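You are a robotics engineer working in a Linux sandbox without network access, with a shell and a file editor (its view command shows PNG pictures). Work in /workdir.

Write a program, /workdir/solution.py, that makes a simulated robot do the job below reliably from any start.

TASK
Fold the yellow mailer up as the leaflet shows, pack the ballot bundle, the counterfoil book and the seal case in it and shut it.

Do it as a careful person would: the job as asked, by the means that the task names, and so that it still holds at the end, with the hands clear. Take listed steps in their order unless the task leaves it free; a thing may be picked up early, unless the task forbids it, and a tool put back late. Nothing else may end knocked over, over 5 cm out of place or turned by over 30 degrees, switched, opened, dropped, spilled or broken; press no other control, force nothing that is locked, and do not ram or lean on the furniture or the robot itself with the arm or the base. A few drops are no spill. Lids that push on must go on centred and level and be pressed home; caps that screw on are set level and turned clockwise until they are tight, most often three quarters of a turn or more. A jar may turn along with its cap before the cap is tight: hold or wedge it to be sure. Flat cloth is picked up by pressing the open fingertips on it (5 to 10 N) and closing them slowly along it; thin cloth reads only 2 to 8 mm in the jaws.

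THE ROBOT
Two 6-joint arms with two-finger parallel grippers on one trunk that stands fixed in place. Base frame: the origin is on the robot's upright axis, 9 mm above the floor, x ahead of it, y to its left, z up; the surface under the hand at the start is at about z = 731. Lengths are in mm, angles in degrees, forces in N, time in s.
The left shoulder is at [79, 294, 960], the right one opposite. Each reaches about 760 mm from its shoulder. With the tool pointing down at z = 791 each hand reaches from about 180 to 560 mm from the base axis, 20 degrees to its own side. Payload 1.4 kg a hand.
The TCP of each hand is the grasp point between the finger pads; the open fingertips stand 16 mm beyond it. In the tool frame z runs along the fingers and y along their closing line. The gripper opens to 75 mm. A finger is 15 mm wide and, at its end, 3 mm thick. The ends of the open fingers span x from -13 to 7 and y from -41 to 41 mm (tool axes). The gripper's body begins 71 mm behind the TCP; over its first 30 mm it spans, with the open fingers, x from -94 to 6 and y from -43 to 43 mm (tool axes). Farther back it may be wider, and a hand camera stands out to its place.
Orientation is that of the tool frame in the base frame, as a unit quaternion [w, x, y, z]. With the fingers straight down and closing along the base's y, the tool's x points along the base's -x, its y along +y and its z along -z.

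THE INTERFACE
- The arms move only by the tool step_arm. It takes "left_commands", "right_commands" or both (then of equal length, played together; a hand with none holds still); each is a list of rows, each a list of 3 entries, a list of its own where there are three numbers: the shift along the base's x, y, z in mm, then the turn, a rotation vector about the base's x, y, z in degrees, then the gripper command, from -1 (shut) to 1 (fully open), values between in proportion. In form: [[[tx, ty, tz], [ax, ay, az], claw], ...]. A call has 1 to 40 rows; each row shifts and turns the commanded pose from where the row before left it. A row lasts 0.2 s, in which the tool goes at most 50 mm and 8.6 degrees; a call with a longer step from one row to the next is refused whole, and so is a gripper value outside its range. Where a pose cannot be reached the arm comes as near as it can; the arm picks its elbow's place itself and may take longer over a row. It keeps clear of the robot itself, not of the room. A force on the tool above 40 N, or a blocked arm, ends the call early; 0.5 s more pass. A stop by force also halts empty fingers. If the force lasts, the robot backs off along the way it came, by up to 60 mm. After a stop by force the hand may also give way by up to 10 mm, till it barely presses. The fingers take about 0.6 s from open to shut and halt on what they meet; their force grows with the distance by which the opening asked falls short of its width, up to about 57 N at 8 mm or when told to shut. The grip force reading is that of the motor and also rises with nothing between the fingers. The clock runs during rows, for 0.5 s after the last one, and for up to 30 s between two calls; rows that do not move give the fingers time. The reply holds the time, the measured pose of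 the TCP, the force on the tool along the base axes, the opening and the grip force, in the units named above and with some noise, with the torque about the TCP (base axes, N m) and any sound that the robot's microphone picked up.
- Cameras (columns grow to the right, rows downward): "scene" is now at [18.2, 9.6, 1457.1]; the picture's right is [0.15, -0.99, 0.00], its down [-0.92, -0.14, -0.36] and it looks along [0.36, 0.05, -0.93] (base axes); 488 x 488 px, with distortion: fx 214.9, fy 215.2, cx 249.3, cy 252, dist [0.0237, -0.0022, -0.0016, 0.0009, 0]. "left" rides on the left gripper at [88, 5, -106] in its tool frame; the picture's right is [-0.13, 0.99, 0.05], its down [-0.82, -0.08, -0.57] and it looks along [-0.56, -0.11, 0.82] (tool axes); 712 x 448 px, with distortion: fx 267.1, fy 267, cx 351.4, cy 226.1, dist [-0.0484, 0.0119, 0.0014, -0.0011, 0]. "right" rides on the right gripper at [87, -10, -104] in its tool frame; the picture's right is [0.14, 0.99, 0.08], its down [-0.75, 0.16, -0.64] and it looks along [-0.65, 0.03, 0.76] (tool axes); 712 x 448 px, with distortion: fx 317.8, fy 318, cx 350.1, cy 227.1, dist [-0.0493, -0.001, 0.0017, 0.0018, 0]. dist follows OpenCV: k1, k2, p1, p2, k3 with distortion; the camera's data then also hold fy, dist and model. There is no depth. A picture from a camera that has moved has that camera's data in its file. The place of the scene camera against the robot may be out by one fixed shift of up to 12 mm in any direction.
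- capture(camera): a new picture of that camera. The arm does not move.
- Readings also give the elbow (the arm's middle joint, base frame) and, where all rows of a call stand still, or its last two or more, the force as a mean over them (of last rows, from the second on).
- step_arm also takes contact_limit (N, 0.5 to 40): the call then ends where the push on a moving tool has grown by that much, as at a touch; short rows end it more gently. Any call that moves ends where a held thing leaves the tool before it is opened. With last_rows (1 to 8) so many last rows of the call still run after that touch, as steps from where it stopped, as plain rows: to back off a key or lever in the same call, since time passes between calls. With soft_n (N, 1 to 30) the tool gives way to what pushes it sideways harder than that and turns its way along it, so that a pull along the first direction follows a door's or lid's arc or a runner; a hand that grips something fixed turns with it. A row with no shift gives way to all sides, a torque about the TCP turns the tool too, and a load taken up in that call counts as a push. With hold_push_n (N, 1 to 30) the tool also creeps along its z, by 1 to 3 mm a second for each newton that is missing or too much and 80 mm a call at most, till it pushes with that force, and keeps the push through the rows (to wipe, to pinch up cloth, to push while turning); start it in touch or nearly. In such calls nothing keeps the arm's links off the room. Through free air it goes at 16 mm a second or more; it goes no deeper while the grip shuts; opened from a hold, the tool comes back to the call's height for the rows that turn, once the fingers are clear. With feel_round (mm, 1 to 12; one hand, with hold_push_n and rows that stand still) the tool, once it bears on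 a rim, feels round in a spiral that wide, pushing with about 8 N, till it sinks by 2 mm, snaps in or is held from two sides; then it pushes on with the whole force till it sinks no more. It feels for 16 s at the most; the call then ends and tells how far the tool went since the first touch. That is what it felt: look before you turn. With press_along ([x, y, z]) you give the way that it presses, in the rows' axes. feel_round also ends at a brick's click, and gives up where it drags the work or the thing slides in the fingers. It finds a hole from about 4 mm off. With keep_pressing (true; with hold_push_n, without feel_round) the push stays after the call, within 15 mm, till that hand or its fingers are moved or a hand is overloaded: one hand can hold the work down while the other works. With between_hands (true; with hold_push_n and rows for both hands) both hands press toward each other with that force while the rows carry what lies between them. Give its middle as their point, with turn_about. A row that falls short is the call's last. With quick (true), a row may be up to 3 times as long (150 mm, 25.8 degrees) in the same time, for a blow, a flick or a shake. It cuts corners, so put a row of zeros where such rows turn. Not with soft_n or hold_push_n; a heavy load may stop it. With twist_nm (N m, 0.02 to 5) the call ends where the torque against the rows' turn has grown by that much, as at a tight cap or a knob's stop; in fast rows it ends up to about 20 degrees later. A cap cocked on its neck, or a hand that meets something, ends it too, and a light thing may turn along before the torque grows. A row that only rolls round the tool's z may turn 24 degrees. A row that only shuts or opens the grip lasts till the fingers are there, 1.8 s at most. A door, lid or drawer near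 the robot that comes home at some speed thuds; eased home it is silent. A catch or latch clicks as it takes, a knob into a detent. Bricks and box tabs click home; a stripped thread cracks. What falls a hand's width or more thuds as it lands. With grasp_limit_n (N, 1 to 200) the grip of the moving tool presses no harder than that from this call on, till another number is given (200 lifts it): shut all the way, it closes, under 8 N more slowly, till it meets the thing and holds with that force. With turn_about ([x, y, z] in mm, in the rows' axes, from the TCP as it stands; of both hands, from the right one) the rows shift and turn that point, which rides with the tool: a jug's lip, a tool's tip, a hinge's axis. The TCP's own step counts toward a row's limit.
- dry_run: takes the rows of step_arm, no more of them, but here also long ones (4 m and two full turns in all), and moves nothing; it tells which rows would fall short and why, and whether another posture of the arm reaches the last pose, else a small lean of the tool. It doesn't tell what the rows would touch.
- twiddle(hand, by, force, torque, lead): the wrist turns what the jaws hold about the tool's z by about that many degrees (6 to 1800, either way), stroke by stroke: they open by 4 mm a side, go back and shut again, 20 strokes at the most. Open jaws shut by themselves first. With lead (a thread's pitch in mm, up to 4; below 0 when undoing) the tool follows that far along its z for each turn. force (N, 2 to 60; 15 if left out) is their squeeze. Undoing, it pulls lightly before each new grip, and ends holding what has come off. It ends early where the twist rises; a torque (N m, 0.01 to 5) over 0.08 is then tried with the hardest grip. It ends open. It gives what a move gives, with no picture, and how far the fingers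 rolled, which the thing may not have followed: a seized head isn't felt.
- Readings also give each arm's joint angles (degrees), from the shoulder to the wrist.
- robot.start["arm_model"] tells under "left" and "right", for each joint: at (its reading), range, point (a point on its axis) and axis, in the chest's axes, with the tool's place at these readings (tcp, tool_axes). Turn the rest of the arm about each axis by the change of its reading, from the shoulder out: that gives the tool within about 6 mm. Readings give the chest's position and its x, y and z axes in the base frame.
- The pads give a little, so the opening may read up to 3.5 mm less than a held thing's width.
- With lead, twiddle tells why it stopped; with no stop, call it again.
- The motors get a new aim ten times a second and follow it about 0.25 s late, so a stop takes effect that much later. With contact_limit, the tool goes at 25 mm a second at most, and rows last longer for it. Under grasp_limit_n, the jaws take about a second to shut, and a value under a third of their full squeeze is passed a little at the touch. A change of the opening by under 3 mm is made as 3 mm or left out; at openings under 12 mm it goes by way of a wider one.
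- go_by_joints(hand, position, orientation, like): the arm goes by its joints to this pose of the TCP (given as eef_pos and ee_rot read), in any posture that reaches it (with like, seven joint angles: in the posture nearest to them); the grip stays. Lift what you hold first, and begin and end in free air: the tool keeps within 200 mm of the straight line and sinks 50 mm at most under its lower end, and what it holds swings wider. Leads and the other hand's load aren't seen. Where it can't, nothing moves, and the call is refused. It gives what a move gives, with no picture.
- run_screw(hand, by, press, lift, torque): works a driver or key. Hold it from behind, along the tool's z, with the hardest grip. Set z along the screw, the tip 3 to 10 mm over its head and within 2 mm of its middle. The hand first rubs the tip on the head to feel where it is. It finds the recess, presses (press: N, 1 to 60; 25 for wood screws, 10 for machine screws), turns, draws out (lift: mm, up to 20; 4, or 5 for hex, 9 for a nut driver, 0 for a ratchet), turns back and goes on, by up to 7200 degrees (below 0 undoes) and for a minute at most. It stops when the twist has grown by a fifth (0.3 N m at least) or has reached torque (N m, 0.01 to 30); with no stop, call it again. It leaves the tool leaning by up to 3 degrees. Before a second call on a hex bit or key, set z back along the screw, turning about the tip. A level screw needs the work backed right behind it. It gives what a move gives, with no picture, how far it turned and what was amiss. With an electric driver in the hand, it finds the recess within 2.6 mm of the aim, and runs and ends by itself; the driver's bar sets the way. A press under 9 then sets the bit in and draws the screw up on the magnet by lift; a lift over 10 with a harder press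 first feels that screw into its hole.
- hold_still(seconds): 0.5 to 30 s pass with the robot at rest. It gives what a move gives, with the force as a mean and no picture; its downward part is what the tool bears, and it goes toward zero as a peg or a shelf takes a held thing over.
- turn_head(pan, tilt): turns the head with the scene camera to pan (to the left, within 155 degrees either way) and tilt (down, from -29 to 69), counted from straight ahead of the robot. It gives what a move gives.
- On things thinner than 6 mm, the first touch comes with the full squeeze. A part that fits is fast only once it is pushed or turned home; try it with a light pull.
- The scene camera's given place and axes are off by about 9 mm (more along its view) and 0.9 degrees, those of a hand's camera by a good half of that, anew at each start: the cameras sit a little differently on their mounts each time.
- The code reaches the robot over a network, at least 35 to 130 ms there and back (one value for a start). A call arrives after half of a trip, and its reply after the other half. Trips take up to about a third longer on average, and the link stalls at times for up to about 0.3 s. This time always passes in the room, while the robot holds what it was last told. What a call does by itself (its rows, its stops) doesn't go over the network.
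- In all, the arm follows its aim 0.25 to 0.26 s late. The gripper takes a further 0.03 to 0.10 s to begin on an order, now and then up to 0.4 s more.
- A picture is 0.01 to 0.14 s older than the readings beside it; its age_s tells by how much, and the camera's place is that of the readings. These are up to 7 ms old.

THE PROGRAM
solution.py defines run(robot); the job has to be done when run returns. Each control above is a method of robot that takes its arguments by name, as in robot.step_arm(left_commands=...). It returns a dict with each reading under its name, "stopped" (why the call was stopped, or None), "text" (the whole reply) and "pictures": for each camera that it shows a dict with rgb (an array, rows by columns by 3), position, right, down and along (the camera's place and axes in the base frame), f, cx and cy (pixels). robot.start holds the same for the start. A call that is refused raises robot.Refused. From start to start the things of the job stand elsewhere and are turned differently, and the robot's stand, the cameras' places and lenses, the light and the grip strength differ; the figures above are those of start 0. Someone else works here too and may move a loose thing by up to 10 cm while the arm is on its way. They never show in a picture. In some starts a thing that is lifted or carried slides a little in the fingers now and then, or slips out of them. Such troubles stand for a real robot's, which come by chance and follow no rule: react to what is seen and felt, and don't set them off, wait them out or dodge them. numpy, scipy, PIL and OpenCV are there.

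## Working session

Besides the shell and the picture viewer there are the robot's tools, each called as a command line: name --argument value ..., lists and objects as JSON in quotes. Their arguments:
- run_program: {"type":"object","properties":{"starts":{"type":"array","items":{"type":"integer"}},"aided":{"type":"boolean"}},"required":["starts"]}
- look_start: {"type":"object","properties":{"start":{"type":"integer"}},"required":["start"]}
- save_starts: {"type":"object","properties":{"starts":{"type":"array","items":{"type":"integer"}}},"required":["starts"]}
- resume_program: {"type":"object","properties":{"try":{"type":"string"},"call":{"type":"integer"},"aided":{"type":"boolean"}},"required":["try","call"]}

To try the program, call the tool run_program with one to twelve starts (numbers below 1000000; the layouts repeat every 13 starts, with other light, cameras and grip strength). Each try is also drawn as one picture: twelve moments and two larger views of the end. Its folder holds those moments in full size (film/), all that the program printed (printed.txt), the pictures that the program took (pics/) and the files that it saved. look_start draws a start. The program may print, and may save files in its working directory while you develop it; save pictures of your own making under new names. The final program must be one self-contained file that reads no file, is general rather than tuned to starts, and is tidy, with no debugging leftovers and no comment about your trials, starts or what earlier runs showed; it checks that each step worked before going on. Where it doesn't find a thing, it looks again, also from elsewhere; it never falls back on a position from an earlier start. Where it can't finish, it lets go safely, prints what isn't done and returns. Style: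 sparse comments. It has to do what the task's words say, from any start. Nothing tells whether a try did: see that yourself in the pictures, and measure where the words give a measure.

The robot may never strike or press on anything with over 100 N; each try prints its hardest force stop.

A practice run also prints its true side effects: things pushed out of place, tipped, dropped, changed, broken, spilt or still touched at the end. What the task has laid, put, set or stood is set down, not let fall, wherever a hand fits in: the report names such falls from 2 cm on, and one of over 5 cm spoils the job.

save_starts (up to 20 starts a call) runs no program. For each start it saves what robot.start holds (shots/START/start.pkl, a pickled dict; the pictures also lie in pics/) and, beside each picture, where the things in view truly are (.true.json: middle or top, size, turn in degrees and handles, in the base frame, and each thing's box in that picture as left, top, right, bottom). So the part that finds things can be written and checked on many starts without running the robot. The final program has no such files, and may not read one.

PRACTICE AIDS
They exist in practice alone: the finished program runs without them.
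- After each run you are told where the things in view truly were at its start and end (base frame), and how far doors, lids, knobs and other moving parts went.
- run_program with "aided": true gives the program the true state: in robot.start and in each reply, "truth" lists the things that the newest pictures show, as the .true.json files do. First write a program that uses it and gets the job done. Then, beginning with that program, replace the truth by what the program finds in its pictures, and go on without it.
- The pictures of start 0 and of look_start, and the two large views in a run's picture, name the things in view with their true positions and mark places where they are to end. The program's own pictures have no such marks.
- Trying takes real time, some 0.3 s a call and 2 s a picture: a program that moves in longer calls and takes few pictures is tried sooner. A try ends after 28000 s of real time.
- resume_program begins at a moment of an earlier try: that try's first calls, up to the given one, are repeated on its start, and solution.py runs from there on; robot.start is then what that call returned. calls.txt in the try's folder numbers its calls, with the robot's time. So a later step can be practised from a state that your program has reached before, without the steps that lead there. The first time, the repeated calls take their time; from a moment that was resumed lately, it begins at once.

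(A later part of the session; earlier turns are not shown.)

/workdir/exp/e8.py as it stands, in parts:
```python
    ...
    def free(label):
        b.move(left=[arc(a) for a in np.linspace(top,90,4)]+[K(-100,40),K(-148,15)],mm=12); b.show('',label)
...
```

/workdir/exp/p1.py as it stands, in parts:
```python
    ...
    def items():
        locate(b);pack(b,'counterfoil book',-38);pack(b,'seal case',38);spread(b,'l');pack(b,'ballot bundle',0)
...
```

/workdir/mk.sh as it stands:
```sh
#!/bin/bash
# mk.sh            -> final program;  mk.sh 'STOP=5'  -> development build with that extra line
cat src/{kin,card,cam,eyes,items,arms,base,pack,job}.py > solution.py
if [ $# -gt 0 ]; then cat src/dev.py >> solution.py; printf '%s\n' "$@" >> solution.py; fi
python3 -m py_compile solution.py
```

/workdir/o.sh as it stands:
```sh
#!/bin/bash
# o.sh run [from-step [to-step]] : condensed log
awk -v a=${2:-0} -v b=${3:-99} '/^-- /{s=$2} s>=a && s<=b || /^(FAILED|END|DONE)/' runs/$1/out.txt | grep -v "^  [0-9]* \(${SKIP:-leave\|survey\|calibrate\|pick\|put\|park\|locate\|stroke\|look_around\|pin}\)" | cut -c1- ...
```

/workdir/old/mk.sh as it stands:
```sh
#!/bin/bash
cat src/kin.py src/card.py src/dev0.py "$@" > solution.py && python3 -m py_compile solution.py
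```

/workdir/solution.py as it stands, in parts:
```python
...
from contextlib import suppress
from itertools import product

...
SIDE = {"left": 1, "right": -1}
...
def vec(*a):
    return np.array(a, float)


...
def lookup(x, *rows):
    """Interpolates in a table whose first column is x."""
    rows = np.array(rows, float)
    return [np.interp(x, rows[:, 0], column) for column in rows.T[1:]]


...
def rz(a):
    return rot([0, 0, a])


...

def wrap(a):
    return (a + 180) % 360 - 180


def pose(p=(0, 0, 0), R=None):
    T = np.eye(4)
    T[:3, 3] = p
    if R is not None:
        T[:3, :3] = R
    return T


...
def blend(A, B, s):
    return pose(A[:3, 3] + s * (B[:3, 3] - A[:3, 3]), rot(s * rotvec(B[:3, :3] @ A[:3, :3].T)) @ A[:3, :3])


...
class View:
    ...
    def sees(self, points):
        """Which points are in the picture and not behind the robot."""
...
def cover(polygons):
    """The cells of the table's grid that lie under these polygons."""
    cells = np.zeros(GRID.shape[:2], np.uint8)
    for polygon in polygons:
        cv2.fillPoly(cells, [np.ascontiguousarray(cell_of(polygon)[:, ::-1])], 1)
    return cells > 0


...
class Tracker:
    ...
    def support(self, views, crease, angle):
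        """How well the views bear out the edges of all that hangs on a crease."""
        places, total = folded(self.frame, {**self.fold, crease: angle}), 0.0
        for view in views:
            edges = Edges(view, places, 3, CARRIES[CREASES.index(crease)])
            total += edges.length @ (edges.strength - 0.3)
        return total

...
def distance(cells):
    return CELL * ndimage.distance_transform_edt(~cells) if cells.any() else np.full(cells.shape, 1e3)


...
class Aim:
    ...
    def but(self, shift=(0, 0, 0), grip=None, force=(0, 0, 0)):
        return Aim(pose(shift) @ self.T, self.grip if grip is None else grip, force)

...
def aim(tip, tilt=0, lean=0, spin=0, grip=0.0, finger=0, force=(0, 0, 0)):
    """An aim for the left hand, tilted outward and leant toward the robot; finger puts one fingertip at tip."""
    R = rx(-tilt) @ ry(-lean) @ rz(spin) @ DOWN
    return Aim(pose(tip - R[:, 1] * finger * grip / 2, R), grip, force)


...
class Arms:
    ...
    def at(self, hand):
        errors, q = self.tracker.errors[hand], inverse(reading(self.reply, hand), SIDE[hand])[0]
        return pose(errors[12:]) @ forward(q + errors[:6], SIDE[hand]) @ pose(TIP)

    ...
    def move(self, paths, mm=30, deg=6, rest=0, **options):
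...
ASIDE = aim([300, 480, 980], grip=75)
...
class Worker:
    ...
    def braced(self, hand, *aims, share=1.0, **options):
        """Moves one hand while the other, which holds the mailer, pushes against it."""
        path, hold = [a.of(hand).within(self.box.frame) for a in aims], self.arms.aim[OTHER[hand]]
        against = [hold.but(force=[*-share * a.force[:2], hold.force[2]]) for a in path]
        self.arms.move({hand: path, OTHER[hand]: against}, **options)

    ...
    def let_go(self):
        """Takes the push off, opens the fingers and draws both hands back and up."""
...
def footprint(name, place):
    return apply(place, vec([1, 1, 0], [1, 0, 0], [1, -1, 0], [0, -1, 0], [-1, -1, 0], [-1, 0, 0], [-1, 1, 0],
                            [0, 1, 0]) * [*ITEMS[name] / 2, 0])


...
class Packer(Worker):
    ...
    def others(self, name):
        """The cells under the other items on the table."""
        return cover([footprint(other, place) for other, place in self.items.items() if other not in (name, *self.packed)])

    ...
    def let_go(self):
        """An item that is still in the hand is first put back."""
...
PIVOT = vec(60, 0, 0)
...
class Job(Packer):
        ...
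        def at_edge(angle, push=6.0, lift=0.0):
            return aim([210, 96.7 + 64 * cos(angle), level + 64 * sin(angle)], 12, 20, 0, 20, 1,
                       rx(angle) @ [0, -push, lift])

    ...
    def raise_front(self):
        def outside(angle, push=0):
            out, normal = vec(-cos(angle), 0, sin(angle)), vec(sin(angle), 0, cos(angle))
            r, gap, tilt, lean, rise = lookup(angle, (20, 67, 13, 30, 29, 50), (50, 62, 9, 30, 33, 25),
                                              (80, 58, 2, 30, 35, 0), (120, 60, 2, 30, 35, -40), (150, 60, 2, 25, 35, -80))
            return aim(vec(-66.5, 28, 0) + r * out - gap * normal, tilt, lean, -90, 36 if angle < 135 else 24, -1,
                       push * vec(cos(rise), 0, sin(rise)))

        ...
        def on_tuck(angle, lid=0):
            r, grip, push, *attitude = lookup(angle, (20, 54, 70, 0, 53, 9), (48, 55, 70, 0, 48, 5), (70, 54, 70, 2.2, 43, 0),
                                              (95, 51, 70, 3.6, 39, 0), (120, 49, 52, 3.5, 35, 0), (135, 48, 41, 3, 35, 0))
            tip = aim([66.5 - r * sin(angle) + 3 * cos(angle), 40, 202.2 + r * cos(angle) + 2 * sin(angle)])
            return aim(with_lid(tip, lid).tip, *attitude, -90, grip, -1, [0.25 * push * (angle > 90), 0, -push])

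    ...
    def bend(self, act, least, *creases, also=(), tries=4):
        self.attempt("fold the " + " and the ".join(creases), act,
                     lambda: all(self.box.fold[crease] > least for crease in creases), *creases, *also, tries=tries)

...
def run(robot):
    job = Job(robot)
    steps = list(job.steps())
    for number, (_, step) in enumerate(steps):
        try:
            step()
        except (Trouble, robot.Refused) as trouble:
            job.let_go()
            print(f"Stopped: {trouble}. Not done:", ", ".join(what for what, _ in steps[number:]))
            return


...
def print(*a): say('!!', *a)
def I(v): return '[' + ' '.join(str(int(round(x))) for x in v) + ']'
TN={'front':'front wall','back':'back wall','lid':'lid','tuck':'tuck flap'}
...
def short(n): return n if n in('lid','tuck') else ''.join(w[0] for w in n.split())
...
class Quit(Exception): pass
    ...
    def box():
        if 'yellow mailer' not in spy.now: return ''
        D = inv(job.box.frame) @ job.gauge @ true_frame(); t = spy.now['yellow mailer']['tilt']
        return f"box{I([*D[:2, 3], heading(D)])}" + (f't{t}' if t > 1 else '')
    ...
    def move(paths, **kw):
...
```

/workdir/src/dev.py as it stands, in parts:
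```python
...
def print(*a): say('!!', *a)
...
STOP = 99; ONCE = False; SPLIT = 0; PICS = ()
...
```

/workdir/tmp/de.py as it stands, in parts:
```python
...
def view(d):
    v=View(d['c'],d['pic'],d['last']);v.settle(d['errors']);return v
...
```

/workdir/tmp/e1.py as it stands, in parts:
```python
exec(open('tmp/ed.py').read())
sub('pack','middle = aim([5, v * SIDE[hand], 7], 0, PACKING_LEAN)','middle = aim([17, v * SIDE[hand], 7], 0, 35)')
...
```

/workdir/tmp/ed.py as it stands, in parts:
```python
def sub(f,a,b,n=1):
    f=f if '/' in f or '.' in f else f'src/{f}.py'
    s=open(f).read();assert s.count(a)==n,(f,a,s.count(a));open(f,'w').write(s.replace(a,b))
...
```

```bash
cd /workdir && ./o.sh 103_start109 11 12 | head -130 | cut -c1-130
```

```text
-- 11 roll the left wall in
  253 clamp r[-79 65 43]e[-3 2 -1]F[0 0 1]g41 box[1 1 0] f=74 b=59 lfe=92 rfe=93 rbe=89
  254 clamp r[-79 65 43]e[-1 2 -3]F[0 1 1]g3 box[-1 1 0] 
  255 first_side r[-68 65 45]e[-4 3 -4]F[1 -2 5]g3 box[-3 0 1] f=88
  256 press_lid_forward l[154 65 48]e[-2 -2 2]F[-2 0 3]g0 box[-3 0 0] lbe=84 lw=23
  257 press_lid_forward l[67 65 100]e[0 0 3]F[4 0 -1]g0 box[-4 1 1]t3 f=91 b=92
  258 release_lid l[123 65 83]e[-2 0 -1]F[-3 0 1]g0 box[-4 0 1] f=88 b=85
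  259 release_lid l[-68 248 134]e[0 1 0]F[2 1 0]g0 box[-4 0 1] 
  260 first_side r[-55 65 74]e[2 0 1]F[-1 -1 0]g3 box[3 4 1]t14 f=86 b=76
  261 reach_under_side l[-25 280 4]e[-3 2 -3]F[-1 -2 2]g0 box[3 4 1]t14 
  262 reach_under_side l[-25 235 4]e[3 6 -2]F[2 3 -2]g0 box[3 -2 0]t14 
  263 first_side r[-68 65 45]e[-3 5 -4]F[1 -1 7]g3 box[0 -4 -1] lo=6 lt=4 li=3
 * 265 see 0.98 [406 -3 -2] box[2 0 0] b=75/76
  266 roll_over l[0 115 96]e[-2 -3 2]F[-1 2 -1]g62 r[-65 63 45]e[-4 4 -4]F[1 1 4]g3 box[2 0 0] lbe=91 lo=90 lt=9 li=8
  267 roll_over l[8 84 55]e[-3 -3 0]F[-1 2 2]g62 r[-65 63 45]e[-4 5 -4]F[0 0 4]g3 box[2 0 0] lbe=95 lt=46 li=61
  269 press_lid_forward r[157 65 94]e[2 0 2]F[-2 1 1]g0 box[2 0 0] 
  270 press_lid_forward r[66 65 130]e[-5 -1 0]F[2 0 -1]g0 box[-6 0 -8] b=89 lbe=90 lt=51 li=58 lw=19
  271 roll_in l[8 104 24]e[-2 -11 5]F[0 -2 2]g10 box[-6 -13 -6] lid=3 lfe=90 lt=71 li=109 rw=3
  272 release_lid r[139 65 108]e[1 0 0]F[-3 0 3]g0 box[0 -11 -3] 
  273 release_lid r[-57 250 134]e[0 0 1]F[1 1 0]g0 box[0 -11 -3] 
  274 seat l[12 105 24]e[-1 -5 5]F[1 -1 1]g9 box[7 -6 -1] 
  275 seat l[12 105 24]e[-1 -5 5]F[0 -1 1]g15 box[8 -3 -2] lt=68 li=106
  276 seat l[12 105 11]e[1 0 2]F[-1 -1 3]g15 box[8 1 -2] 
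  278 seat l[12 105 11]e[0 0 0]F[-3 1 20]g15 box[8 1 -2] lt=70
  279 knead l[12 105 11]e[0 1 0]F[-1 1 18]g9 box[8 0 -2] li=110
  280 knead l[12 105 11]e[0 -1 0]F[-1 -1 18]g14 box[8 0 -2] 
  281 knead l[12 105 11]e[0 1 0]F[-2 2 21]g10 box[8 0 -2] 
  282 knead l[12 105 11]e[0 -1 0]F[0 0 17]g15 box[8 0 -2] 
  283 knead l[12 105 11]e[1 1 1]F[-1 1 14]g9 box[9 -1 -2] 
  284 knead l[12 105 11]e[0 -1 1]F[0 -2 13]g14 box[9 -1 -2] li=107
  285 knead l[12 105 11]e[1 0 0]F[-1 1 16]g11 box[9 -1 -2] 
  286 knead l[12 105 11]e[1 -1 0]F[0 -2 13]g15 box[9 -1 -2] 
  287 knead l[12 105 11]e[0 1 0]F[-1 -1 21]g8 box[9 -2 -2] li=110
  288 knead l[12 105 11]e[0 -2 0]F[0 0 20]g15 box[9 -2 -2] 
  289 knead l[12 105 11]e[0 0 0]F[-3 1 22]g10 box[9 -2 -2] 
  290 knead l[12 105 11]e[0 -2 0]F[-1 -1 21]g15 box[9 -2 -2] 
  291 knead l[12 105 11]e[1 -1 1]F[-1 1 12]g9 box[9 -2 -2] 
  292 knead l[12 105 11]e[1 -3 1]F[0 -1 9]g15 box[9 -2 -2] li=106
  295 knead l[12 105 11]e[0 0 0]F[-1 0 22]g8 box[9 -3 -2] li=112
  296 knead l[12 105 11]e[0 -2 0]F[-1 1 21]g15 box[9 -3 -2] 
  297 knead l[12 105 11]e[0 -1 0]F[0 -1 24]g10 box[9 -3 -2] 
  298 knead l[12 105 11]e[0 -3 0]F[-1 -1 22]g15 box[9 -3 -2] 
  299 knead l[12 105 11]e[1 -1 0]F[-1 0 16]g9 box[9 -3 -2] 
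  300 knead l[12 105 11]e[1 -3 0]F[-1 0 19]g14 box[9 -3 -2] 
  301 knead l[12 105 11]e[1 -1 0]F[-1 -1 16]g9 box[9 -3 -2] 
  302 knead l[12 105 11]e[1 -3 1]F[-1 -1 17]g15 box[9 -3 -2] 
  303 knead l[12 105 11]e[2 -2 1]F[-2 0 15]g9 box[9 -3 -2] 
  304 knead l[12 105 11]e[2 -3 1]F[-1 -1 14]g14 box[9 -3 -2] li=107
  305 knead l[12 105 11]e[2 -2 1]F[0 1 16]g10 box[9 -4 -2] 
  306 knead l[12 105 11]e[2 -4 1]F[0 -1 13]g15 box[9 -3 -2] 
  >> 307 ['stopped in row 5 (left hand): the force on the tool passed its limit at 40 N (the readings are from after the stop); th
  307 knead l[15 102 13]e[0 0 0]F[1 0 3]g8 box[10 -4 -2] li=112
  308 latch l[8 147 71]e[-5 2 -5]F[-1 0 2]g68 box[4 -18 1] lbe=84 lo=51 lt=39 li=67
!! latch the left wall: the tabs do not click
  309 let_go l[3 149 66]e[-4 2 -5]F[0 0 0]g75 box[4 -18 1] 
  310 let_go r[-56 250 134]e[-1 -1 1]F[2 1 -1]g15 box[4 -18 1] 
  311 let_go l[-23 194 76]e[0 1 -1]F[0 -2 -1]g75 box[4 -18 1] 
  312 let_go r[-70 274 177]e[-1 -1 2]F[1 0 0]g15 box[4 -18 1] 
  313 let_go l[-24 225 130]e[0 3 -1]F[0 0 -1]g75 box[4 -18 1] 
  314 let_go r[-70 303 180]e[-1 0 -1]F[-1 -1 0]g15 box[4 -18 1] 
 * 318 see 0.98 [409 -21 -1] box[0 0 1] f=86/nan b=86/nan lo=52/51 lt=48/39 li=60/67
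  319 clamp r[-66 55 42]e[-2 1 0]F[0 1 2]g41 box[0 0 1] b=84
  320 clamp r[-66 55 42]e[-3 1 -2]F[-1 2 1]g2 box[-1 0 0] f=90 lid=0
  321 tow r[-66 55 42]e[-1 2 -3]F[-1 1 2]g2 box[1 -2 -1] 
 * 323 see 0.98 [411 -2 -1] box[0 0 0] lt=47/39 li=61/67
 * 328 see 0.98 [411 -2 -1] box[0 1 0] lt=44/39 li=62/67
  329 clamp r[-68 65 45]e[1 2 0]F[0 0 1]g41 box[0 1 0] 
  330 clamp r[-68 65 45]e[0 3 -3]F[-2 1 1]g3 box[0 1 0] 
  331 first_side r[-68 65 45]e[-4 4 -4]F[2 -2 5]g3 box[-2 -1 0] 
  332 press_lid_forward l[124 65 82]e[0 0 -1]F[1 1 0]g0 box[-3 -1 0] 
  333 press_lid_forward l[67 65 100]e[1 3 2]F[3 1 -2]g0 box[-4 0 1]t3 b=90 lbe=87 lw=10
  334 release_lid l[123 65 83]e[-2 0 -1]F[-3 0 1]g0 box[-4 0 1] b=85 lbe=84 lw=17
  335 release_lid l[-69 251 134]e[3 1 1]F[2 1 0]g0 box[-4 -1 1] 
  336 roll_over l[8 151 69]e[0 1 -1]F[-1 1 1]g68 box[-4 -1 1] 
  337 roll_over l[8 80 55]e[-3 3 -2]F[-4 3 2]g63 r[-68 65 45]e[-5 5 -4]F[0 -1 5]g3 box[-4 -1 0] lbe=99 lo=83 lt=37 li=78
  339 press_lid_forward r[141 65 107]e[0 -1 3]F[0 1 1]g0 box[-4 -1 0] 
  340 press_lid_forward r[66 65 130]e[-4 -2 0]F[2 0 0]g0 box[-16 -4 -8] lid=4 lbe=88 lo=78 lt=41
  >> 341 ['stopped in row 8 (left hand): the held thing left the tool; the commanded pose is now the measured one']
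  342 roll_in l[8 104 24]e[-2 -8 2]F[0 -1 2]g9 box[-12 -9 -4] b=91 lo=90 lt=72 li=108
  343 release_lid r[139 65 108]e[1 1 0]F[-3 0 2]g0 box[-10 -9 -3] 
  >> 344 ['stopped in row 15 (left hand): the held thing left the tool; the commanded pose is now the measured one']
  345 release_lid r[-61 249 134]e[0 1 1]F[1 2 -1]g0 box[-8 -5 -2] f=87
  346 seat l[12 105 24]e[-2 0 1]F[0 -1 0]g9 box[-1 -1 -1] lt=69 li=111
  347 seat l[12 105 24]e[0 0 1]F[1 -1 -1]g15 box[-1 2 -1] lid=1 li=107
  348 seat l[12 105 11]e[2 1 2]F[-2 1 3]g15 box[1 3 -2] b=88
  350 seat l[12 105 11]e[1 2 1]F[0 0 16]g15 box[1 3 -2] 
  351 knead l[12 105 11]e[1 3 1]F[-3 0 15]g9 box[1 2 -1] li=110
  352 knead l[12 105 11]e[1 1 1]F[0 0 16]g14 box[1 2 -2] 
  353 knead l[12 105 11]e[1 3 1]F[-1 -1 15]g9 box[0 2 -2] 
  354 knead l[12 105 11]e[1 1 1]F[-1 -1 16]g15 box[0 2 -2] 
  355 knead l[12 105 11]e[2 2 1]F[-2 0 14]g9 box[0 1 -2] 
  356 knead l[12 105 11]e[2 0 1]F[-2 1 14]g14 box[0 1 -2] 
  357 knead l[12 105 11]e[1 2 1]F[-2 1 13]g9 box[0 1 -2] 
  358 knead l[12 105 11]e[1 0 1]F[-1 0 14]g15 box[0 1 -2] 
  360 knead l[12 105 11]e[1 2 0]F[-3 1 20]g8 box[1 1 -2] 
  361 knead l[12 105 11]e[1 0 0]F[-1 -1 21]g14 box[1 1 -2] 
  362 knead l[12 105 11]e[1 2 0]F[-1 0 23]g10 box[1 1 -2] 
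  363 knead l[12 105 11]e[1 0 0]F[-1 -1 18]g14 box[1 1 -2] 
  364 knead l[12 105 11]e[2 1 1]F[-1 0 10]g9 box[0 0 -2] 
  365 knead l[12 105 11]e[2 -1 1]F[0 -1 11]g14 box[0 0 -2] 
  368 knead l[12 105 11]e[1 2 0]F[0 0 21]g8 box[1 0 -2] 
  369 knead l[12 105 11]e[1 0 0]F[-1 -1 22]g14 box[1 0 -2] 
  370 knead l[12 105 11]e[1 1 0]F[-1 0 20]g9 box[1 0 -2] 
  >> 371 ['heard: click, click']
  371 knead l[12 105 11]e[1 0 -2]F[0 0 20]g15 box[1 0 -2] lt=89 li=91
  372 knead l[12 105 11]e[1 1 -2]F[0 0 15]g9 box[0 0 -2] 
  373 knead l[12 105 11]e[1 -1 -2]F[1 -1 15]g15 box[0 0 -2] 
  374 knead l[12 105 11]e[1 1 -2]F[-1 0 19]g9 box[0 0 -2] 
  375 knead l[12 105 11]e[1 0 -2]F[-1 -1 18]g15 box[0 0 -2] 
  376 knead l[12 105 11]e[1 2 -3]F[-1 -1 22]g9 box[0 0 -2] 
  377 knead l[12 105 11]e[1 0 -3]F[1 -1 20]g15 box[0 0 -2]t2 lt=92 li=88
  378 latch l[4 105 45]e[2 -4 2]F[2 -1 0]g30 box[-2 2 -2] 
  379 latch l[-69 251 134]e[3 0 -1]F[-2 0 0]g0 box[-2 2 -2] 
 * 383 see 0.99 [407 -1 -3] box[1 1 0] f=87/nan b=89/nan lo=90/90 lt=90/91 li=90/88
== 11 call 384 t=750
-- 12 roll the right wall in
  385 clamp l[-14 105 44]e[-1 0 0]F[0 0 1]g41 box[1 1 0] 
  386 clamp l[-14 105 44]e[-1 1 -2]F[-1 1 1]g9 box[1 0 0] 
  387 tow l[-14 105 44]e[0 1 -2]F[0 1 5]g9 box[4 2 0] 
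 * 389 see 0.97 [414 2 0] box[1 0 0]
  390 second_side l[-17 109 45]e[-2 2 -3]F[0 -1 1]g9 box[-3 1 0]t6 
  391 reach_under_side r[-25 280 20]e[-1 0 0]F[1 0 1]g0 box[-3 1 0]t6 
  392 reach_under_side r[-25 235 20]e[0 1 2]F[0 0 0]g0 box[-4 2 0]t6 
  393 second_side l[-17 103 44]e[-2 2 -3]F[0 2 7]g9 box[-2 1 0] ro=11 rt=6 ri=6
 * 395 see 0.94 [410 0 0] box[1 3 1] b=89/88
  396 roll_over r[0 115 96]e[0 -2 5]F[-1 2 -1]g62 l[-15 104 44]e[-2 1 -3]F[-1 1 4]g9 box[4 2 2] ro=90
  397 roll_over r[8 84 55]e[-4 -3 -1]F[-2 1 2]g63 l[-15 104 44]e[-2 2 -3]F[-1 0 5]g9 box[4 2 2] rt=93 ri=11
  398 roll_in r[8 104 24]e[2 -6 10]F[-4 3 7]g14 box[4 3 2] rt=72 ri=100
  399 seat r[12 105 24]e[1 -2 11]F[0 -1 1]g9 box[5 3 3] rfe=90 ri=108
  400 seat r[12 105 24]e[2 -2 9]F[0 0 0]g15 box[5 3 3] rt=69
```

```bash
cd /workdir && ./o.sh 102_start105 11 11 | grep -A40 -m1 seat | cut -c1-130
```

```text
  281 seat l[12 105 24]e[-2 -5 4]F[0 -1 2]g8 box[7 -7 -1] 
  282 seat l[12 105 24]e[0 -5 5]F[0 -1 0]g15 box[8 -4 -2] lid=1 li=107
  283 seat l[12 105 11]e[2 0 3]F[-1 0 4]g15 box[9 1 -2] 
  286 seat l[12 105 11]e[-1 -1 -1]F[-2 0 17]g15 box[8 1 -2] 
  287 knead l[12 105 11]e[-1 0 -1]F[-2 1 15]g9 box[8 0 -2] li=110
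  288 knead l[12 105 11]e[-1 -2 -1]F[-1 -1 15]g15 box[8 0 -2] 
  289 knead l[12 105 11]e[-1 0 -1]F[-1 0 16]g9 box[8 0 -2] 
  290 knead l[12 105 11]e[-1 -2 -1]F[0 0 16]g15 box[8 0 -2] 
  291 knead l[12 105 11]e[-1 0 0]F[-1 -1 15]g9 box[8 -1 -3] 
  292 knead l[12 105 11]e[0 -2 0]F[-1 -1 12]g15 box[8 -1 -3] 
  293 knead l[12 105 11]e[0 0 0]F[0 1 13]g9 box[8 -1 -3] 
  294 knead l[12 105 11]e[0 -2 0]F[-1 -1 13]g15 box[8 -1 -3] 
  296 knead l[12 105 11]e[-1 0 -1]F[-1 0 19]g8 box[9 -1 -2] 
  297 knead l[12 105 11]e[-1 -2 -1]F[0 -1 20]g15 box[9 -1 -2] 
  298 knead l[12 105 11]e[-1 -1 -2]F[-2 1 20]g11 box[9 -1 -2] 
  299 knead l[12 105 11]e[-1 -3 -1]F[1 -2 20]g15 box[9 -1 -2] 
  300 knead l[12 105 11]e[0 -1 0]F[-1 1 11]g9 box[9 -1 -2] 
  301 knead l[12 105 11]e[1 -2 1]F[-1 0 12]g15 box[9 -1 -2] 
  303 knead l[12 105 11]e[-1 -1 -1]F[1 0 20]g8 box[10 0 -2] li=112
  304 knead l[12 105 11]e[-2 -3 -1]F[0 -1 19]g15 box[10 0 -2] li=107
  305 knead l[12 105 11]e[-1 -1 -2]F[1 0 20]g9 box[10 0 -2] 
  306 knead l[12 105 11]e[-1 -3 -1]F[0 -1 20]g15 box[9 -1 -2] 
  307 knead l[12 105 11]e[-1 -1 -1]F[0 0 15]g9 box[9 -1 -2] li=110
  308 knead l[12 105 11]e[-1 -3 -1]F[0 0 16]g15 box[9 -1 -2] 
  309 knead l[12 105 11]e[-1 -1 -1]F[-1 0 17]g9 box[9 -1 -2] 
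  310 knead l[12 105 11]e[-1 -3 -1]F[-1 0 16]g15 box[9 -1 -2] 
  311 knead l[12 105 11]e[0 -1 0]F[0 -1 12]g8 box[9 -1 -2] 
  312 knead l[12 105 11]e[0 -3 0]F[0 -1 13]g15 box[9 -2 -2] 
  313 knead l[12 105 11]e[0 -2 0]F[-1 0 14]g9 box[9 -2 -2] 
  314 knead l[12 105 11]e[0 -3 0]F[1 -1 12]g15 box[9 -2 -2] 
  316 knead l[12 105 11]e[-1 -1 -1]F[-1 1 18]g8 box[9 -2 -2] 
  317 knead l[12 105 11]e[-1 -3 -1]F[-1 -1 18]g15 box[9 -2 -2] 
  318 knead l[12 105 11]e[-1 -2 -2]F[-2 -1 17]g9 box[9 -2 -2] b=88 lt=74 li=106
  >> 319 ['heard: click, click']
  319 knead l[12 105 11]e[-1 -4 -3]F[0 0 17]g15 box[9 -2 -2] lt=84 li=96
  320 knead l[12 105 11]e[-1 -2 -2]F[0 0 14]g9 box[9 -2 -2] 
  321 knead l[12 105 11]e[-1 -3 -2]F[1 -1 14]g15 box[9 -2 -2] 
  322 knead l[12 105 11]e[-2 -1 -3]F[0 0 16]g9 box[9 -2 -2] 
  323 knead l[12 105 11]e[-2 -3 -3]F[0 -1 17]g15 box[9 -2 -2] 
  324 knead l[12 105 11]e[-2 -1 -3]F[-1 0 16]g9 box[9 -2 -2] lt=87
  325 knead l[12 105 11]e[-2 -3 -3]F[0 -1 17]g15 box[8 -2 -2] li=92
```

```bash
cd /workdir && cat > tmp/kn.py <<'E'
import glob,pickle,re,sys
for d in sorted(glob.glob('runs/09*')+glob.glob('runs/10*')):
    try: L=open(d+'/out.txt').read().split('\n')
    except: continue
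    res=[];n=0;step=None
    for i,l in enumerate(L):
        if l.startswith('--'): step=l.split()[1];n=0
        if ' knead ' in l: n+=1
        if '>>' in l and step in('11','12'):
            if 'click' in l: res.append(f"{step}:{'C'*l.count('click')}{n/2:.1f}")
            elif 'passed its limit' in l: res.append(f'{step}:STOP{n/2:.1f}')
        if l.startswith('!!') and step in ('11','12'): res.append(f'{step}:fail{n/2:.1f}');n=0
    if res: print(d[5:],*res)
E
python3 tmp/kn.py | head -80
```

```text
091_start74 11:STOP0.0 11:fail0.0 11:CC0.0 12:CC0.0
091_start75 11:CC0.0 12:CC0.0
091_start76 11:CC0.0 12:CC0.0
091_start77 11:CC0.0 12:CC0.0
093_start78 11:CC0.0 12:CC0.0
093_start79 11:CC0.0 12:CC0.0
093_start80 11:CC0.0 12:CC0.0
093_start81 11:CC0.0 12:CC0.0
093_start82 11:CC0.0 12:CC0.0
093_start83 11:CC0.0 12:CC0.0
093_start84 11:CC0.0 12:CC0.0
093_start85 11:CC0.0 12:CC0.0
093_start86 11:CC0.0 12:CC0.0
093_start88 11:CC0.0 12:CC0.0
095_start100 11:CC0.5 12:CC0.0
095_start87 11:CC0.5 12:CC0.0
095_start90 11:CC0.5 12:CC0.0
095_start91 11:CC0.5 12:CC0.0
095_start92 11:CC0.5 12:CC0.0
095_start93 11:CC0.0 12:fail0.0 12:CC0.0
095_start96 11:CC3.5 12:CC0.5
096_start89 11:CC0.5 12:CC0.0
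098_start101 11:CC0.5 12:CC0.0
098_start102 11:CC0.5 12:CC0.5
098_start103 11:CC0.5 12:STOP13.0 12:fail13.5 12:CC0.5
098_start104 11:CC0.5 12:CC0.5
098_start105 11:CC5.5 12:CC0.5
098_start106 11:CC0.5 12:CC0.0
098_start107 11:CC0.5 12:CC0.0
098_start108 11:CC0.5 12:CC0.0
098_start109 11:CC0.5 12:CC0.0
098_start110 11:CC0.0 12:CC0.0
098_start111 11:CC1.5 12:CC0.0
098_start112 11:CC0.5 12:CC0.0
101_start104 11:CC0.5 12:CC0.0
102_start105 11:CC14.5 12:CC0.0
103_start109 11:STOP13.0 11:fail13.5 11:CC8.5 12:CC0.5
```

```bash
cd /workdir && ./mk.sh && awk 'length>120{print FILENAME":"FNR": "$0}' src/{kin,card,cam,eyes,items,arms,base,pack,job}.py; python3 -m pyflakes solution.py 2>&1 | head; python3 - <<'E'
import re,ast
s=open('solution.py').read()
t=ast.parse(s)
names=[n.name for n in ast.walk(t) if isinstance(n,(ast.FunctionDef,ast.ClassDef))]+[x.id for n in t.body if isinstance(n,ast.Assign) for x in n.targets if isinstance(x,ast.Name)]
for n in names:
    if len(re.findall(r'\b'+n+r'\b',s))<2: print('unused',n)
for a in set(re.findall(r'self\.(\w+)',s)):
    if len(re.findall(r'\b'+a+r'\b',s))<2: print('attr',a)
for f in ast.walk(t):
    if isinstance(f,ast.FunctionDef):
        used={x.id for x in ast.walk(f) if isinstance(x,ast.Name) and isinstance(x.ctx,ast.Load)}
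        for a in f.args.args:
            if a.arg not in used and a.arg!='self': print('arg',f.name,a.arg)
        for x in ast.walk(f):
            if isinstance(x,ast.Name) and isinstance(x.ctx,ast.Store) and x.id not in used and x.id!='_': print('var',f.name,x.id)
E
grep -n '#' solution.py
```

```text
src/cam.py:89:         self.panel, self.point, self.normal, self.free, self.scale = (a[keep] for a in (panel, point, normal, free, scale))
src/eyes.py:119:             angle = max(np.arange(-45, 150 if crease == "tuck" else 126, 3.0), key=lambda a: self.support(views, crease, a))
src/eyes.py:120:             if crease in creases or self.support(views, crease, angle) > max(self.support(views, crease, self.fold[crease]), 0) + 8:
src/pack.py:79:         return cover([footprint(other, place) for other, place in self.items.items() if other not in (name, *self.packed)])
src/pack.py:84:         where = (off < within) & (distance(self.top) < 14) & (distance(self.leaflet) > 20) & (distance(self.others(name)) > 8)
src/pack.py:87:         if clarity < least or view.sees(footprint(name, place) + [0, 0, 16]).mean() < (0.6 if view.camera in SIDE else 1):
src/pack.py:95:         for outlook, least in ((ASIDE, 0.32), (aim([380, 330, 960], 0, 15), 0.32), (aim([330, 170, 960], 0, 10, 60), 0.32),
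src/pack.py:122:             path = [start.but(along * way + [0, 0, up]) for along, up in ((0, 70), (0, 20), (0, 0), (95, 0), (85, 5), (85, 80))]
src/pack.py:136:             seen = max((self.items[name] @ pose(R=rz(turn)) for turn in (0, 180)), key=lambda T: T[:3, 0] @ place[:3, 0])
src/job.py:27:     v, z, tilt, lean, grip = lookup(angle, (20, 91, 124, 55, 27, 65), (50, 68, 112, 40, 27, 66), (75, 55, 93, 27, 27, 68),
src/job.py:90:                 frames += [blend(A @ pose(PIVOT), B @ pose(PIVOT), (k + 1) / count) @ pose(-PIVOT) for k in range(count)]
src/job.py:115:         self.arms.move({hand: [a.but([0, 0, 10]), a.but([0, 0, 1], force=[0, 0, -7])] for hand, a in begin.items()}, mm=10)
src/job.py:119:         self.arms.move({hand: [a.but(np.clip(due[hand] - self.arms.at(hand)[:3, 3], -25, 25) * [1, 1, 0], force=a.force)]
src/job.py:170:         self.go("left", at_edge(0).but([0, 10, 0], force=[0, 0, -1.5]), at_edge(0, 2.5, -1.5), at_edge(0, 6.7, -1.5), mm=4)
src/job.py:194:                                               (80, 58, 2, 30, 35, 0), (120, 60, 2, 30, 35, -40), (150, 60, 2, 25, 35, -80))
src/job.py:246:             return aim(vec(end * 69 - overhang, 105, z + up) + r * out - 6 * normal, *attitude - vec(0, 0.4 * overhang, 0),
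src/job.py:313:         """Leans on the rolled wall, squeezes its tabs over their slots and works them in till they click and are home."""
src/job.py:329:         for push, squeeze in 2 * ((13, 40), (13, 12), (10, 45), (10, 12), (16, 55), (16, 12), (7, 25), (20, 55), (20, 14)):
src/job.py:447:             r, grip, push, *attitude = lookup(angle, (20, 54, 70, 0, 53, 9), (48, 55, 70, 0, 48, 5), (70, 54, 70, 2.2, 43, 0),
src/job.py:448:                                               (95, 51, 70, 3.6, 39, 0), (120, 49, 52, 3.5, 35, 0), (135, 48, 41, 3, 35, 0))
src/job.py:456:         leans = np.clip((68 - start) / 3, 0, 8) * vec(0, 0.8, 1, 0.6, 0.2) + self.box.fold["lid"] * vec(1, 1, 1, 0.7, 0.4)
src/job.py:459:         self.braced("right", *map(on_tuck, np.linspace(start + 5, 95, 5), leans), on_tuck(120), on_tuck(135), mm=6, rest=1)
src/job.py:501:         yield "raise the front wall", lambda: self.bend(self.raise_front, 70, "front", also=("left front ear", "right front ear"))
python3.13: No module named pyflakes
unused wrap
708:            # The robot takes a quickly growing strain for a blocked arm, so it is built up over several calls.
976:                # The hand's camera looks along the item and is no surer of that direction than the head's.
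1555:        # On a steep tuck the fingertip slides, and the lid leans forward until it takes hold.
```

```bash
cd /workdir && cp -r src old/src_before_tidy && cat tmp/ed.py && python3 - <<'E'
exec(open('tmp/ed.py').read())
sub('kin','''def wrap(a):
    return (a + 180) % 360 - 180


''','')
sub('dev','def I(v):','def wrap(a): return (a + 180) % 360 - 180\ndef I(v):')
sub('cam','''        self.panel, self.point, self.normal, self.free, self.scale = (a[keep] for a in (panel, point, normal, free, scale))
''','''        self.panel, self.point, self.normal = panel[keep], point[keep], normal[keep]
        self.free, self.scale = free[keep], scale[keep]
''')
sub('eyes','''            angle = max(np.arange(-45, 150 if crease == "tuck" else 126, 3.0), key=lambda a: self.support(views, crease, a))
            if crease in creases or self.support(views, crease, angle) > max(self.support(views, crease, self.fold[crease]), 0) + 8:
''','''            support = partial(self.support, views, crease)
            angle = max(np.arange(-45, 150 if crease == "tuck" else 126, 3.0), key=support)
            if crease in creases or support(angle) > max(support(self.fold[crease]), 0) + 8:
''')
sub('kin','from itertools import product','from functools import partial\nfrom itertools import product')
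sub('pack','''        return cover([footprint(other, place) for other, place in self.items.items() if other not in (name, *self.packed)])
''','''        return cover([footprint(other, self.items[other]) for other in self.items.keys() - {name, *self.packed}])
''')
sub('pack','''        where = (off < within) & (distance(self.top) < 14) & (distance(self.leaflet) > 20) & (distance(self.others(name)) > 8)
''','''        where = (off < within) & (distance(self.top) < 14)
        where &= (distance(self.leaflet) > 20) & (distance(self.others(name)) > 8)
''')
sub('pack','''        if clarity < least or view.sees(footprint(name, place) + [0, 0, 16]).mean() < (0.6 if view.camera in SIDE else 1):
''','''        share = 0.6 if view.camera in SIDE else 1
        if clarity < least or view.sees(footprint(name, place) + [0, 0, 16]).mean() < share:
''')
sub('pack','''        for outlook, least in ((ASIDE, 0.32), (aim([380, 330, 960], 0, 15), 0.32), (aim([330, 170, 960], 0, 10, 60), 0.32),
                               (ASIDE, 0.22)):
''','''        for outlook, least in ((ASIDE, 0.32), (aim([380, 330, 960], 0, 15), 0.32),
                               (aim([330, 170, 960], 0, 10, 60), 0.32), (ASIDE, 0.22)):
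''')
sub('pack','''            path = [start.but(along * way + [0, 0, up]) for along, up in ((0, 70), (0, 20), (0, 0), (95, 0), (85, 5), (85, 80))]
''','''            path = [start.but(along * way + [0, 0, up])
                    for along, up in ((0, 70), (0, 20), (0, 0), (95, 0), (85, 5), (85, 80))]
''')
sub('pack','''            seen = max((self.items[name] @ pose(R=rz(turn)) for turn in (0, 180)), key=lambda T: T[:3, 0] @ place[:3, 0])
''','''            seen = max((self.items[name] @ pose(R=rz(a)) for a in (0, 180)), key=lambda T: T[:3, 0] @ place[:3, 0])
''')
sub('job','''    v, z, tilt, lean, grip = lookup(angle, (20, 91, 124, 55, 27, 65), (50, 68, 112, 40, 27, 66), (75, 55, 93, 27, 27, 68),
                                    (90, 52, 79, 24, 27, 68), (110, 55, 60, 16, 28, 61), (135, 65, 41, 4, 30, 50),
                                    (160, 82, 28, -5, 33, 33), (180, 100, 24, -2, 33, 9))
''','''    v, z, tilt, lean, grip = lookup(
        angle, (20, 91, 124, 55, 27, 65), (50, 68, 112, 40, 27, 66), (75, 55, 93, 27, 27, 68), (90, 52, 79, 24, 27, 68),
        (110, 55, 60, 16, 28, 61), (135, 65, 41, 4, 30, 50), (160, 82, 28, -5, 33, 33), (180, 100, 24, -2, 33, 9))
''')
sub('job','''                frames += [blend(A @ pose(PIVOT), B @ pose(PIVOT), (k + 1) / count) @ pose(-PIVOT) for k in range(count)]
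''','''                frames += [blend(A @ pose(PIVOT), B @ pose(PIVOT), (k + 1) / count) @ pose(-PIVOT)
                           for k in range(count)]
''')
sub('job','''        self.arms.move({hand: [a.but([0, 0, 10]), a.but([0, 0, 1], force=[0, 0, -7])] for hand, a in begin.items()}, mm=10)
''','''        self.arms.move({hand: [a.but([0, 0, 10]), a.but([0, 0, 1], force=[0, 0, -7])] for hand, a in begin.items()},
                       mm=10)
''')
sub('job','''        self.arms.move({hand: [a.but(np.clip(due[hand] - self.arms.at(hand)[:3, 3], -25, 25) * [1, 1, 0], force=a.force)]
                        for hand, a in self.arms.aim.items()}, mm=8)
''','''        short = {hand: np.clip(due[hand] - self.arms.at(hand)[:3, 3], -25, 25) * [1, 1, 0] for hand in SIDE}
        self.arms.move({hand: [a.but(short[hand], force=a.force)] for hand, a in self.arms.aim.items()}, mm=8)
''')
sub('job','''            r, gap, tilt, lean, rise = lookup(angle, (20, 67, 13, 30, 29, 50), (50, 62, 9, 30, 33, 25),
                                              (80, 58, 2, 30, 35, 0), (120, 60, 2, 30, 35, -40), (150, 60, 2, 25, 35, -80))
''','''            r, gap, tilt, lean, rise = lookup(
                angle, (20, 67, 13, 30, 29, 50), (50, 62, 9, 30, 33, 25), (80, 58, 2, 30, 35, 0),
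                (120, 60, 2, 30, 35, -40), (150, 60, 2, 25, 35, -80))
''')
sub('job','''            return aim(vec(end * 69 - overhang, 105, z + up) + r * out - 6 * normal, *attitude - vec(0, 0.4 * overhang, 0),
                       force=push * normal)
''','''            return aim(vec(end * 69 - overhang, 105, z + up) + r * out - 6 * normal,
                       *attitude - vec(0, 0.4 * overhang, 0), force=push * normal)
''')
sub('job','''Leans on the rolled wall, squeezes its tabs over their slots and works them in till they click and are home.''','''Leans on the rolled wall and works its tabs into their slots till they click and are home.''')
sub('job','''        for push, squeeze in 2 * ((13, 40), (13, 12), (10, 45), (10, 12), (16, 55), (16, 12), (7, 25), (20, 55), (20, 14)):
''','''        for push, squeeze in 2 * ((13, 40), (13, 12), (10, 45), (10, 12), (16, 55), (16, 12), (7, 25), (20, 55),
                                  (20, 14)):
''')
sub('job','''            r, grip, push, *attitude = lookup(angle, (20, 54, 70, 0, 53, 9), (48, 55, 70, 0, 48, 5), (70, 54, 70, 2.2, 43, 0),
                                              (95, 51, 70, 3.6, 39, 0), (120, 49, 52, 3.5, 35, 0), (135, 48, 41, 3, 35, 0))
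''','''            r, grip, push, *attitude = lookup(
                angle, (20, 54, 70, 0, 53, 9), (48, 55, 70, 0, 48, 5), (70, 54, 70, 2.2, 43, 0),
                (95, 51, 70, 3.6, 39, 0), (120, 49, 52, 3.5, 35, 0), (135, 48, 41, 3, 35, 0))
''')
sub('job','''        leans = np.clip((68 - start) / 3, 0, 8) * vec(0, 0.8, 1, 0.6, 0.2) + self.box.fold["lid"] * vec(1, 1, 1, 0.7, 0.4)
''','''        leans = np.clip((68 - start) / 3, 0, 8) * vec(0, 0.8, 1, 0.6, 0.2)
        leans += self.box.fold["lid"] * vec(1, 1, 1, 0.7, 0.4)
''')
sub('job','''        self.braced("right", *map(on_tuck, np.linspace(start + 5, 95, 5), leans), on_tuck(120), on_tuck(135), mm=6, rest=1)
''','''        self.braced("right", *map(on_tuck, np.linspace(start + 5, 95, 5), leans), on_tuck(120), on_tuck(135),
                    mm=6, rest=1)
''')
sub('job','''        yield "raise the front wall", lambda: self.bend(self.raise_front, 70, "front", also=("left front ear", "right front ear"))
''','''        yield "raise the front wall", lambda: self.bend(
            self.raise_front, 70, "front", also=("left front ear", "right front ear"))
''')
E
./mk.sh && awk 'length>120{print FILENAME":"FNR": "$0}' solution.py; wc solution.py; python3 -c "import solution"
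```

```text
def sub(f,a,b,n=1):
    f=f if '/' in f or '.' in f else f'src/{f}.py'
    s=open(f).read();assert s.count(a)==n,(f,a,s.count(a));open(f,'w').write(s.replace(a,b))
def cut(f,a,b,new):
    s=open(f'src/{f}.py').read();i=s.index(a);j=s.index(b,i) if b else len(s);open(f'src/{f}.py','w').write(s[:i]+new+s[j:])
solution.py:1275:         self.go("left", at_edge(0).but([0, 10, 0], force=[0, 0, -1.5]), at_edge(0, 2.5, -1.5), at_edge(0, 6.7, -1.5), mm=4)
 1640 10196 82555 solution.py
```

```bash
cd /workdir && python3 - <<'E'
exec(open('tmp/ed.py').read())
sub('job','''at_edge(0, 2.5, -1.5), at_edge(0, 6.7, -1.5), mm=4)
''','''at_edge(0, 2.5, -1.5), at_edge(0, 6.7, -1.5),
                mm=4)
''')
sub('job','''        except (Trouble, robot.Refused) as trouble:
            job.let_go()''','''        except Exception as trouble:
            job.let_go()''')
E
./mk.sh && python3 -c "import solution" && tail -12 solution.py
```

```text
def run(robot):
    job = Job(robot)
    steps = list(job.steps())
    for number, (_, step) in enumerate(steps):
        try:
            step()
        except Exception as trouble:
            job.let_go()
            print(f"Stopped: {trouble}. Not done:", ", ".join(what for what, _ in steps[number:]))
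            return
```

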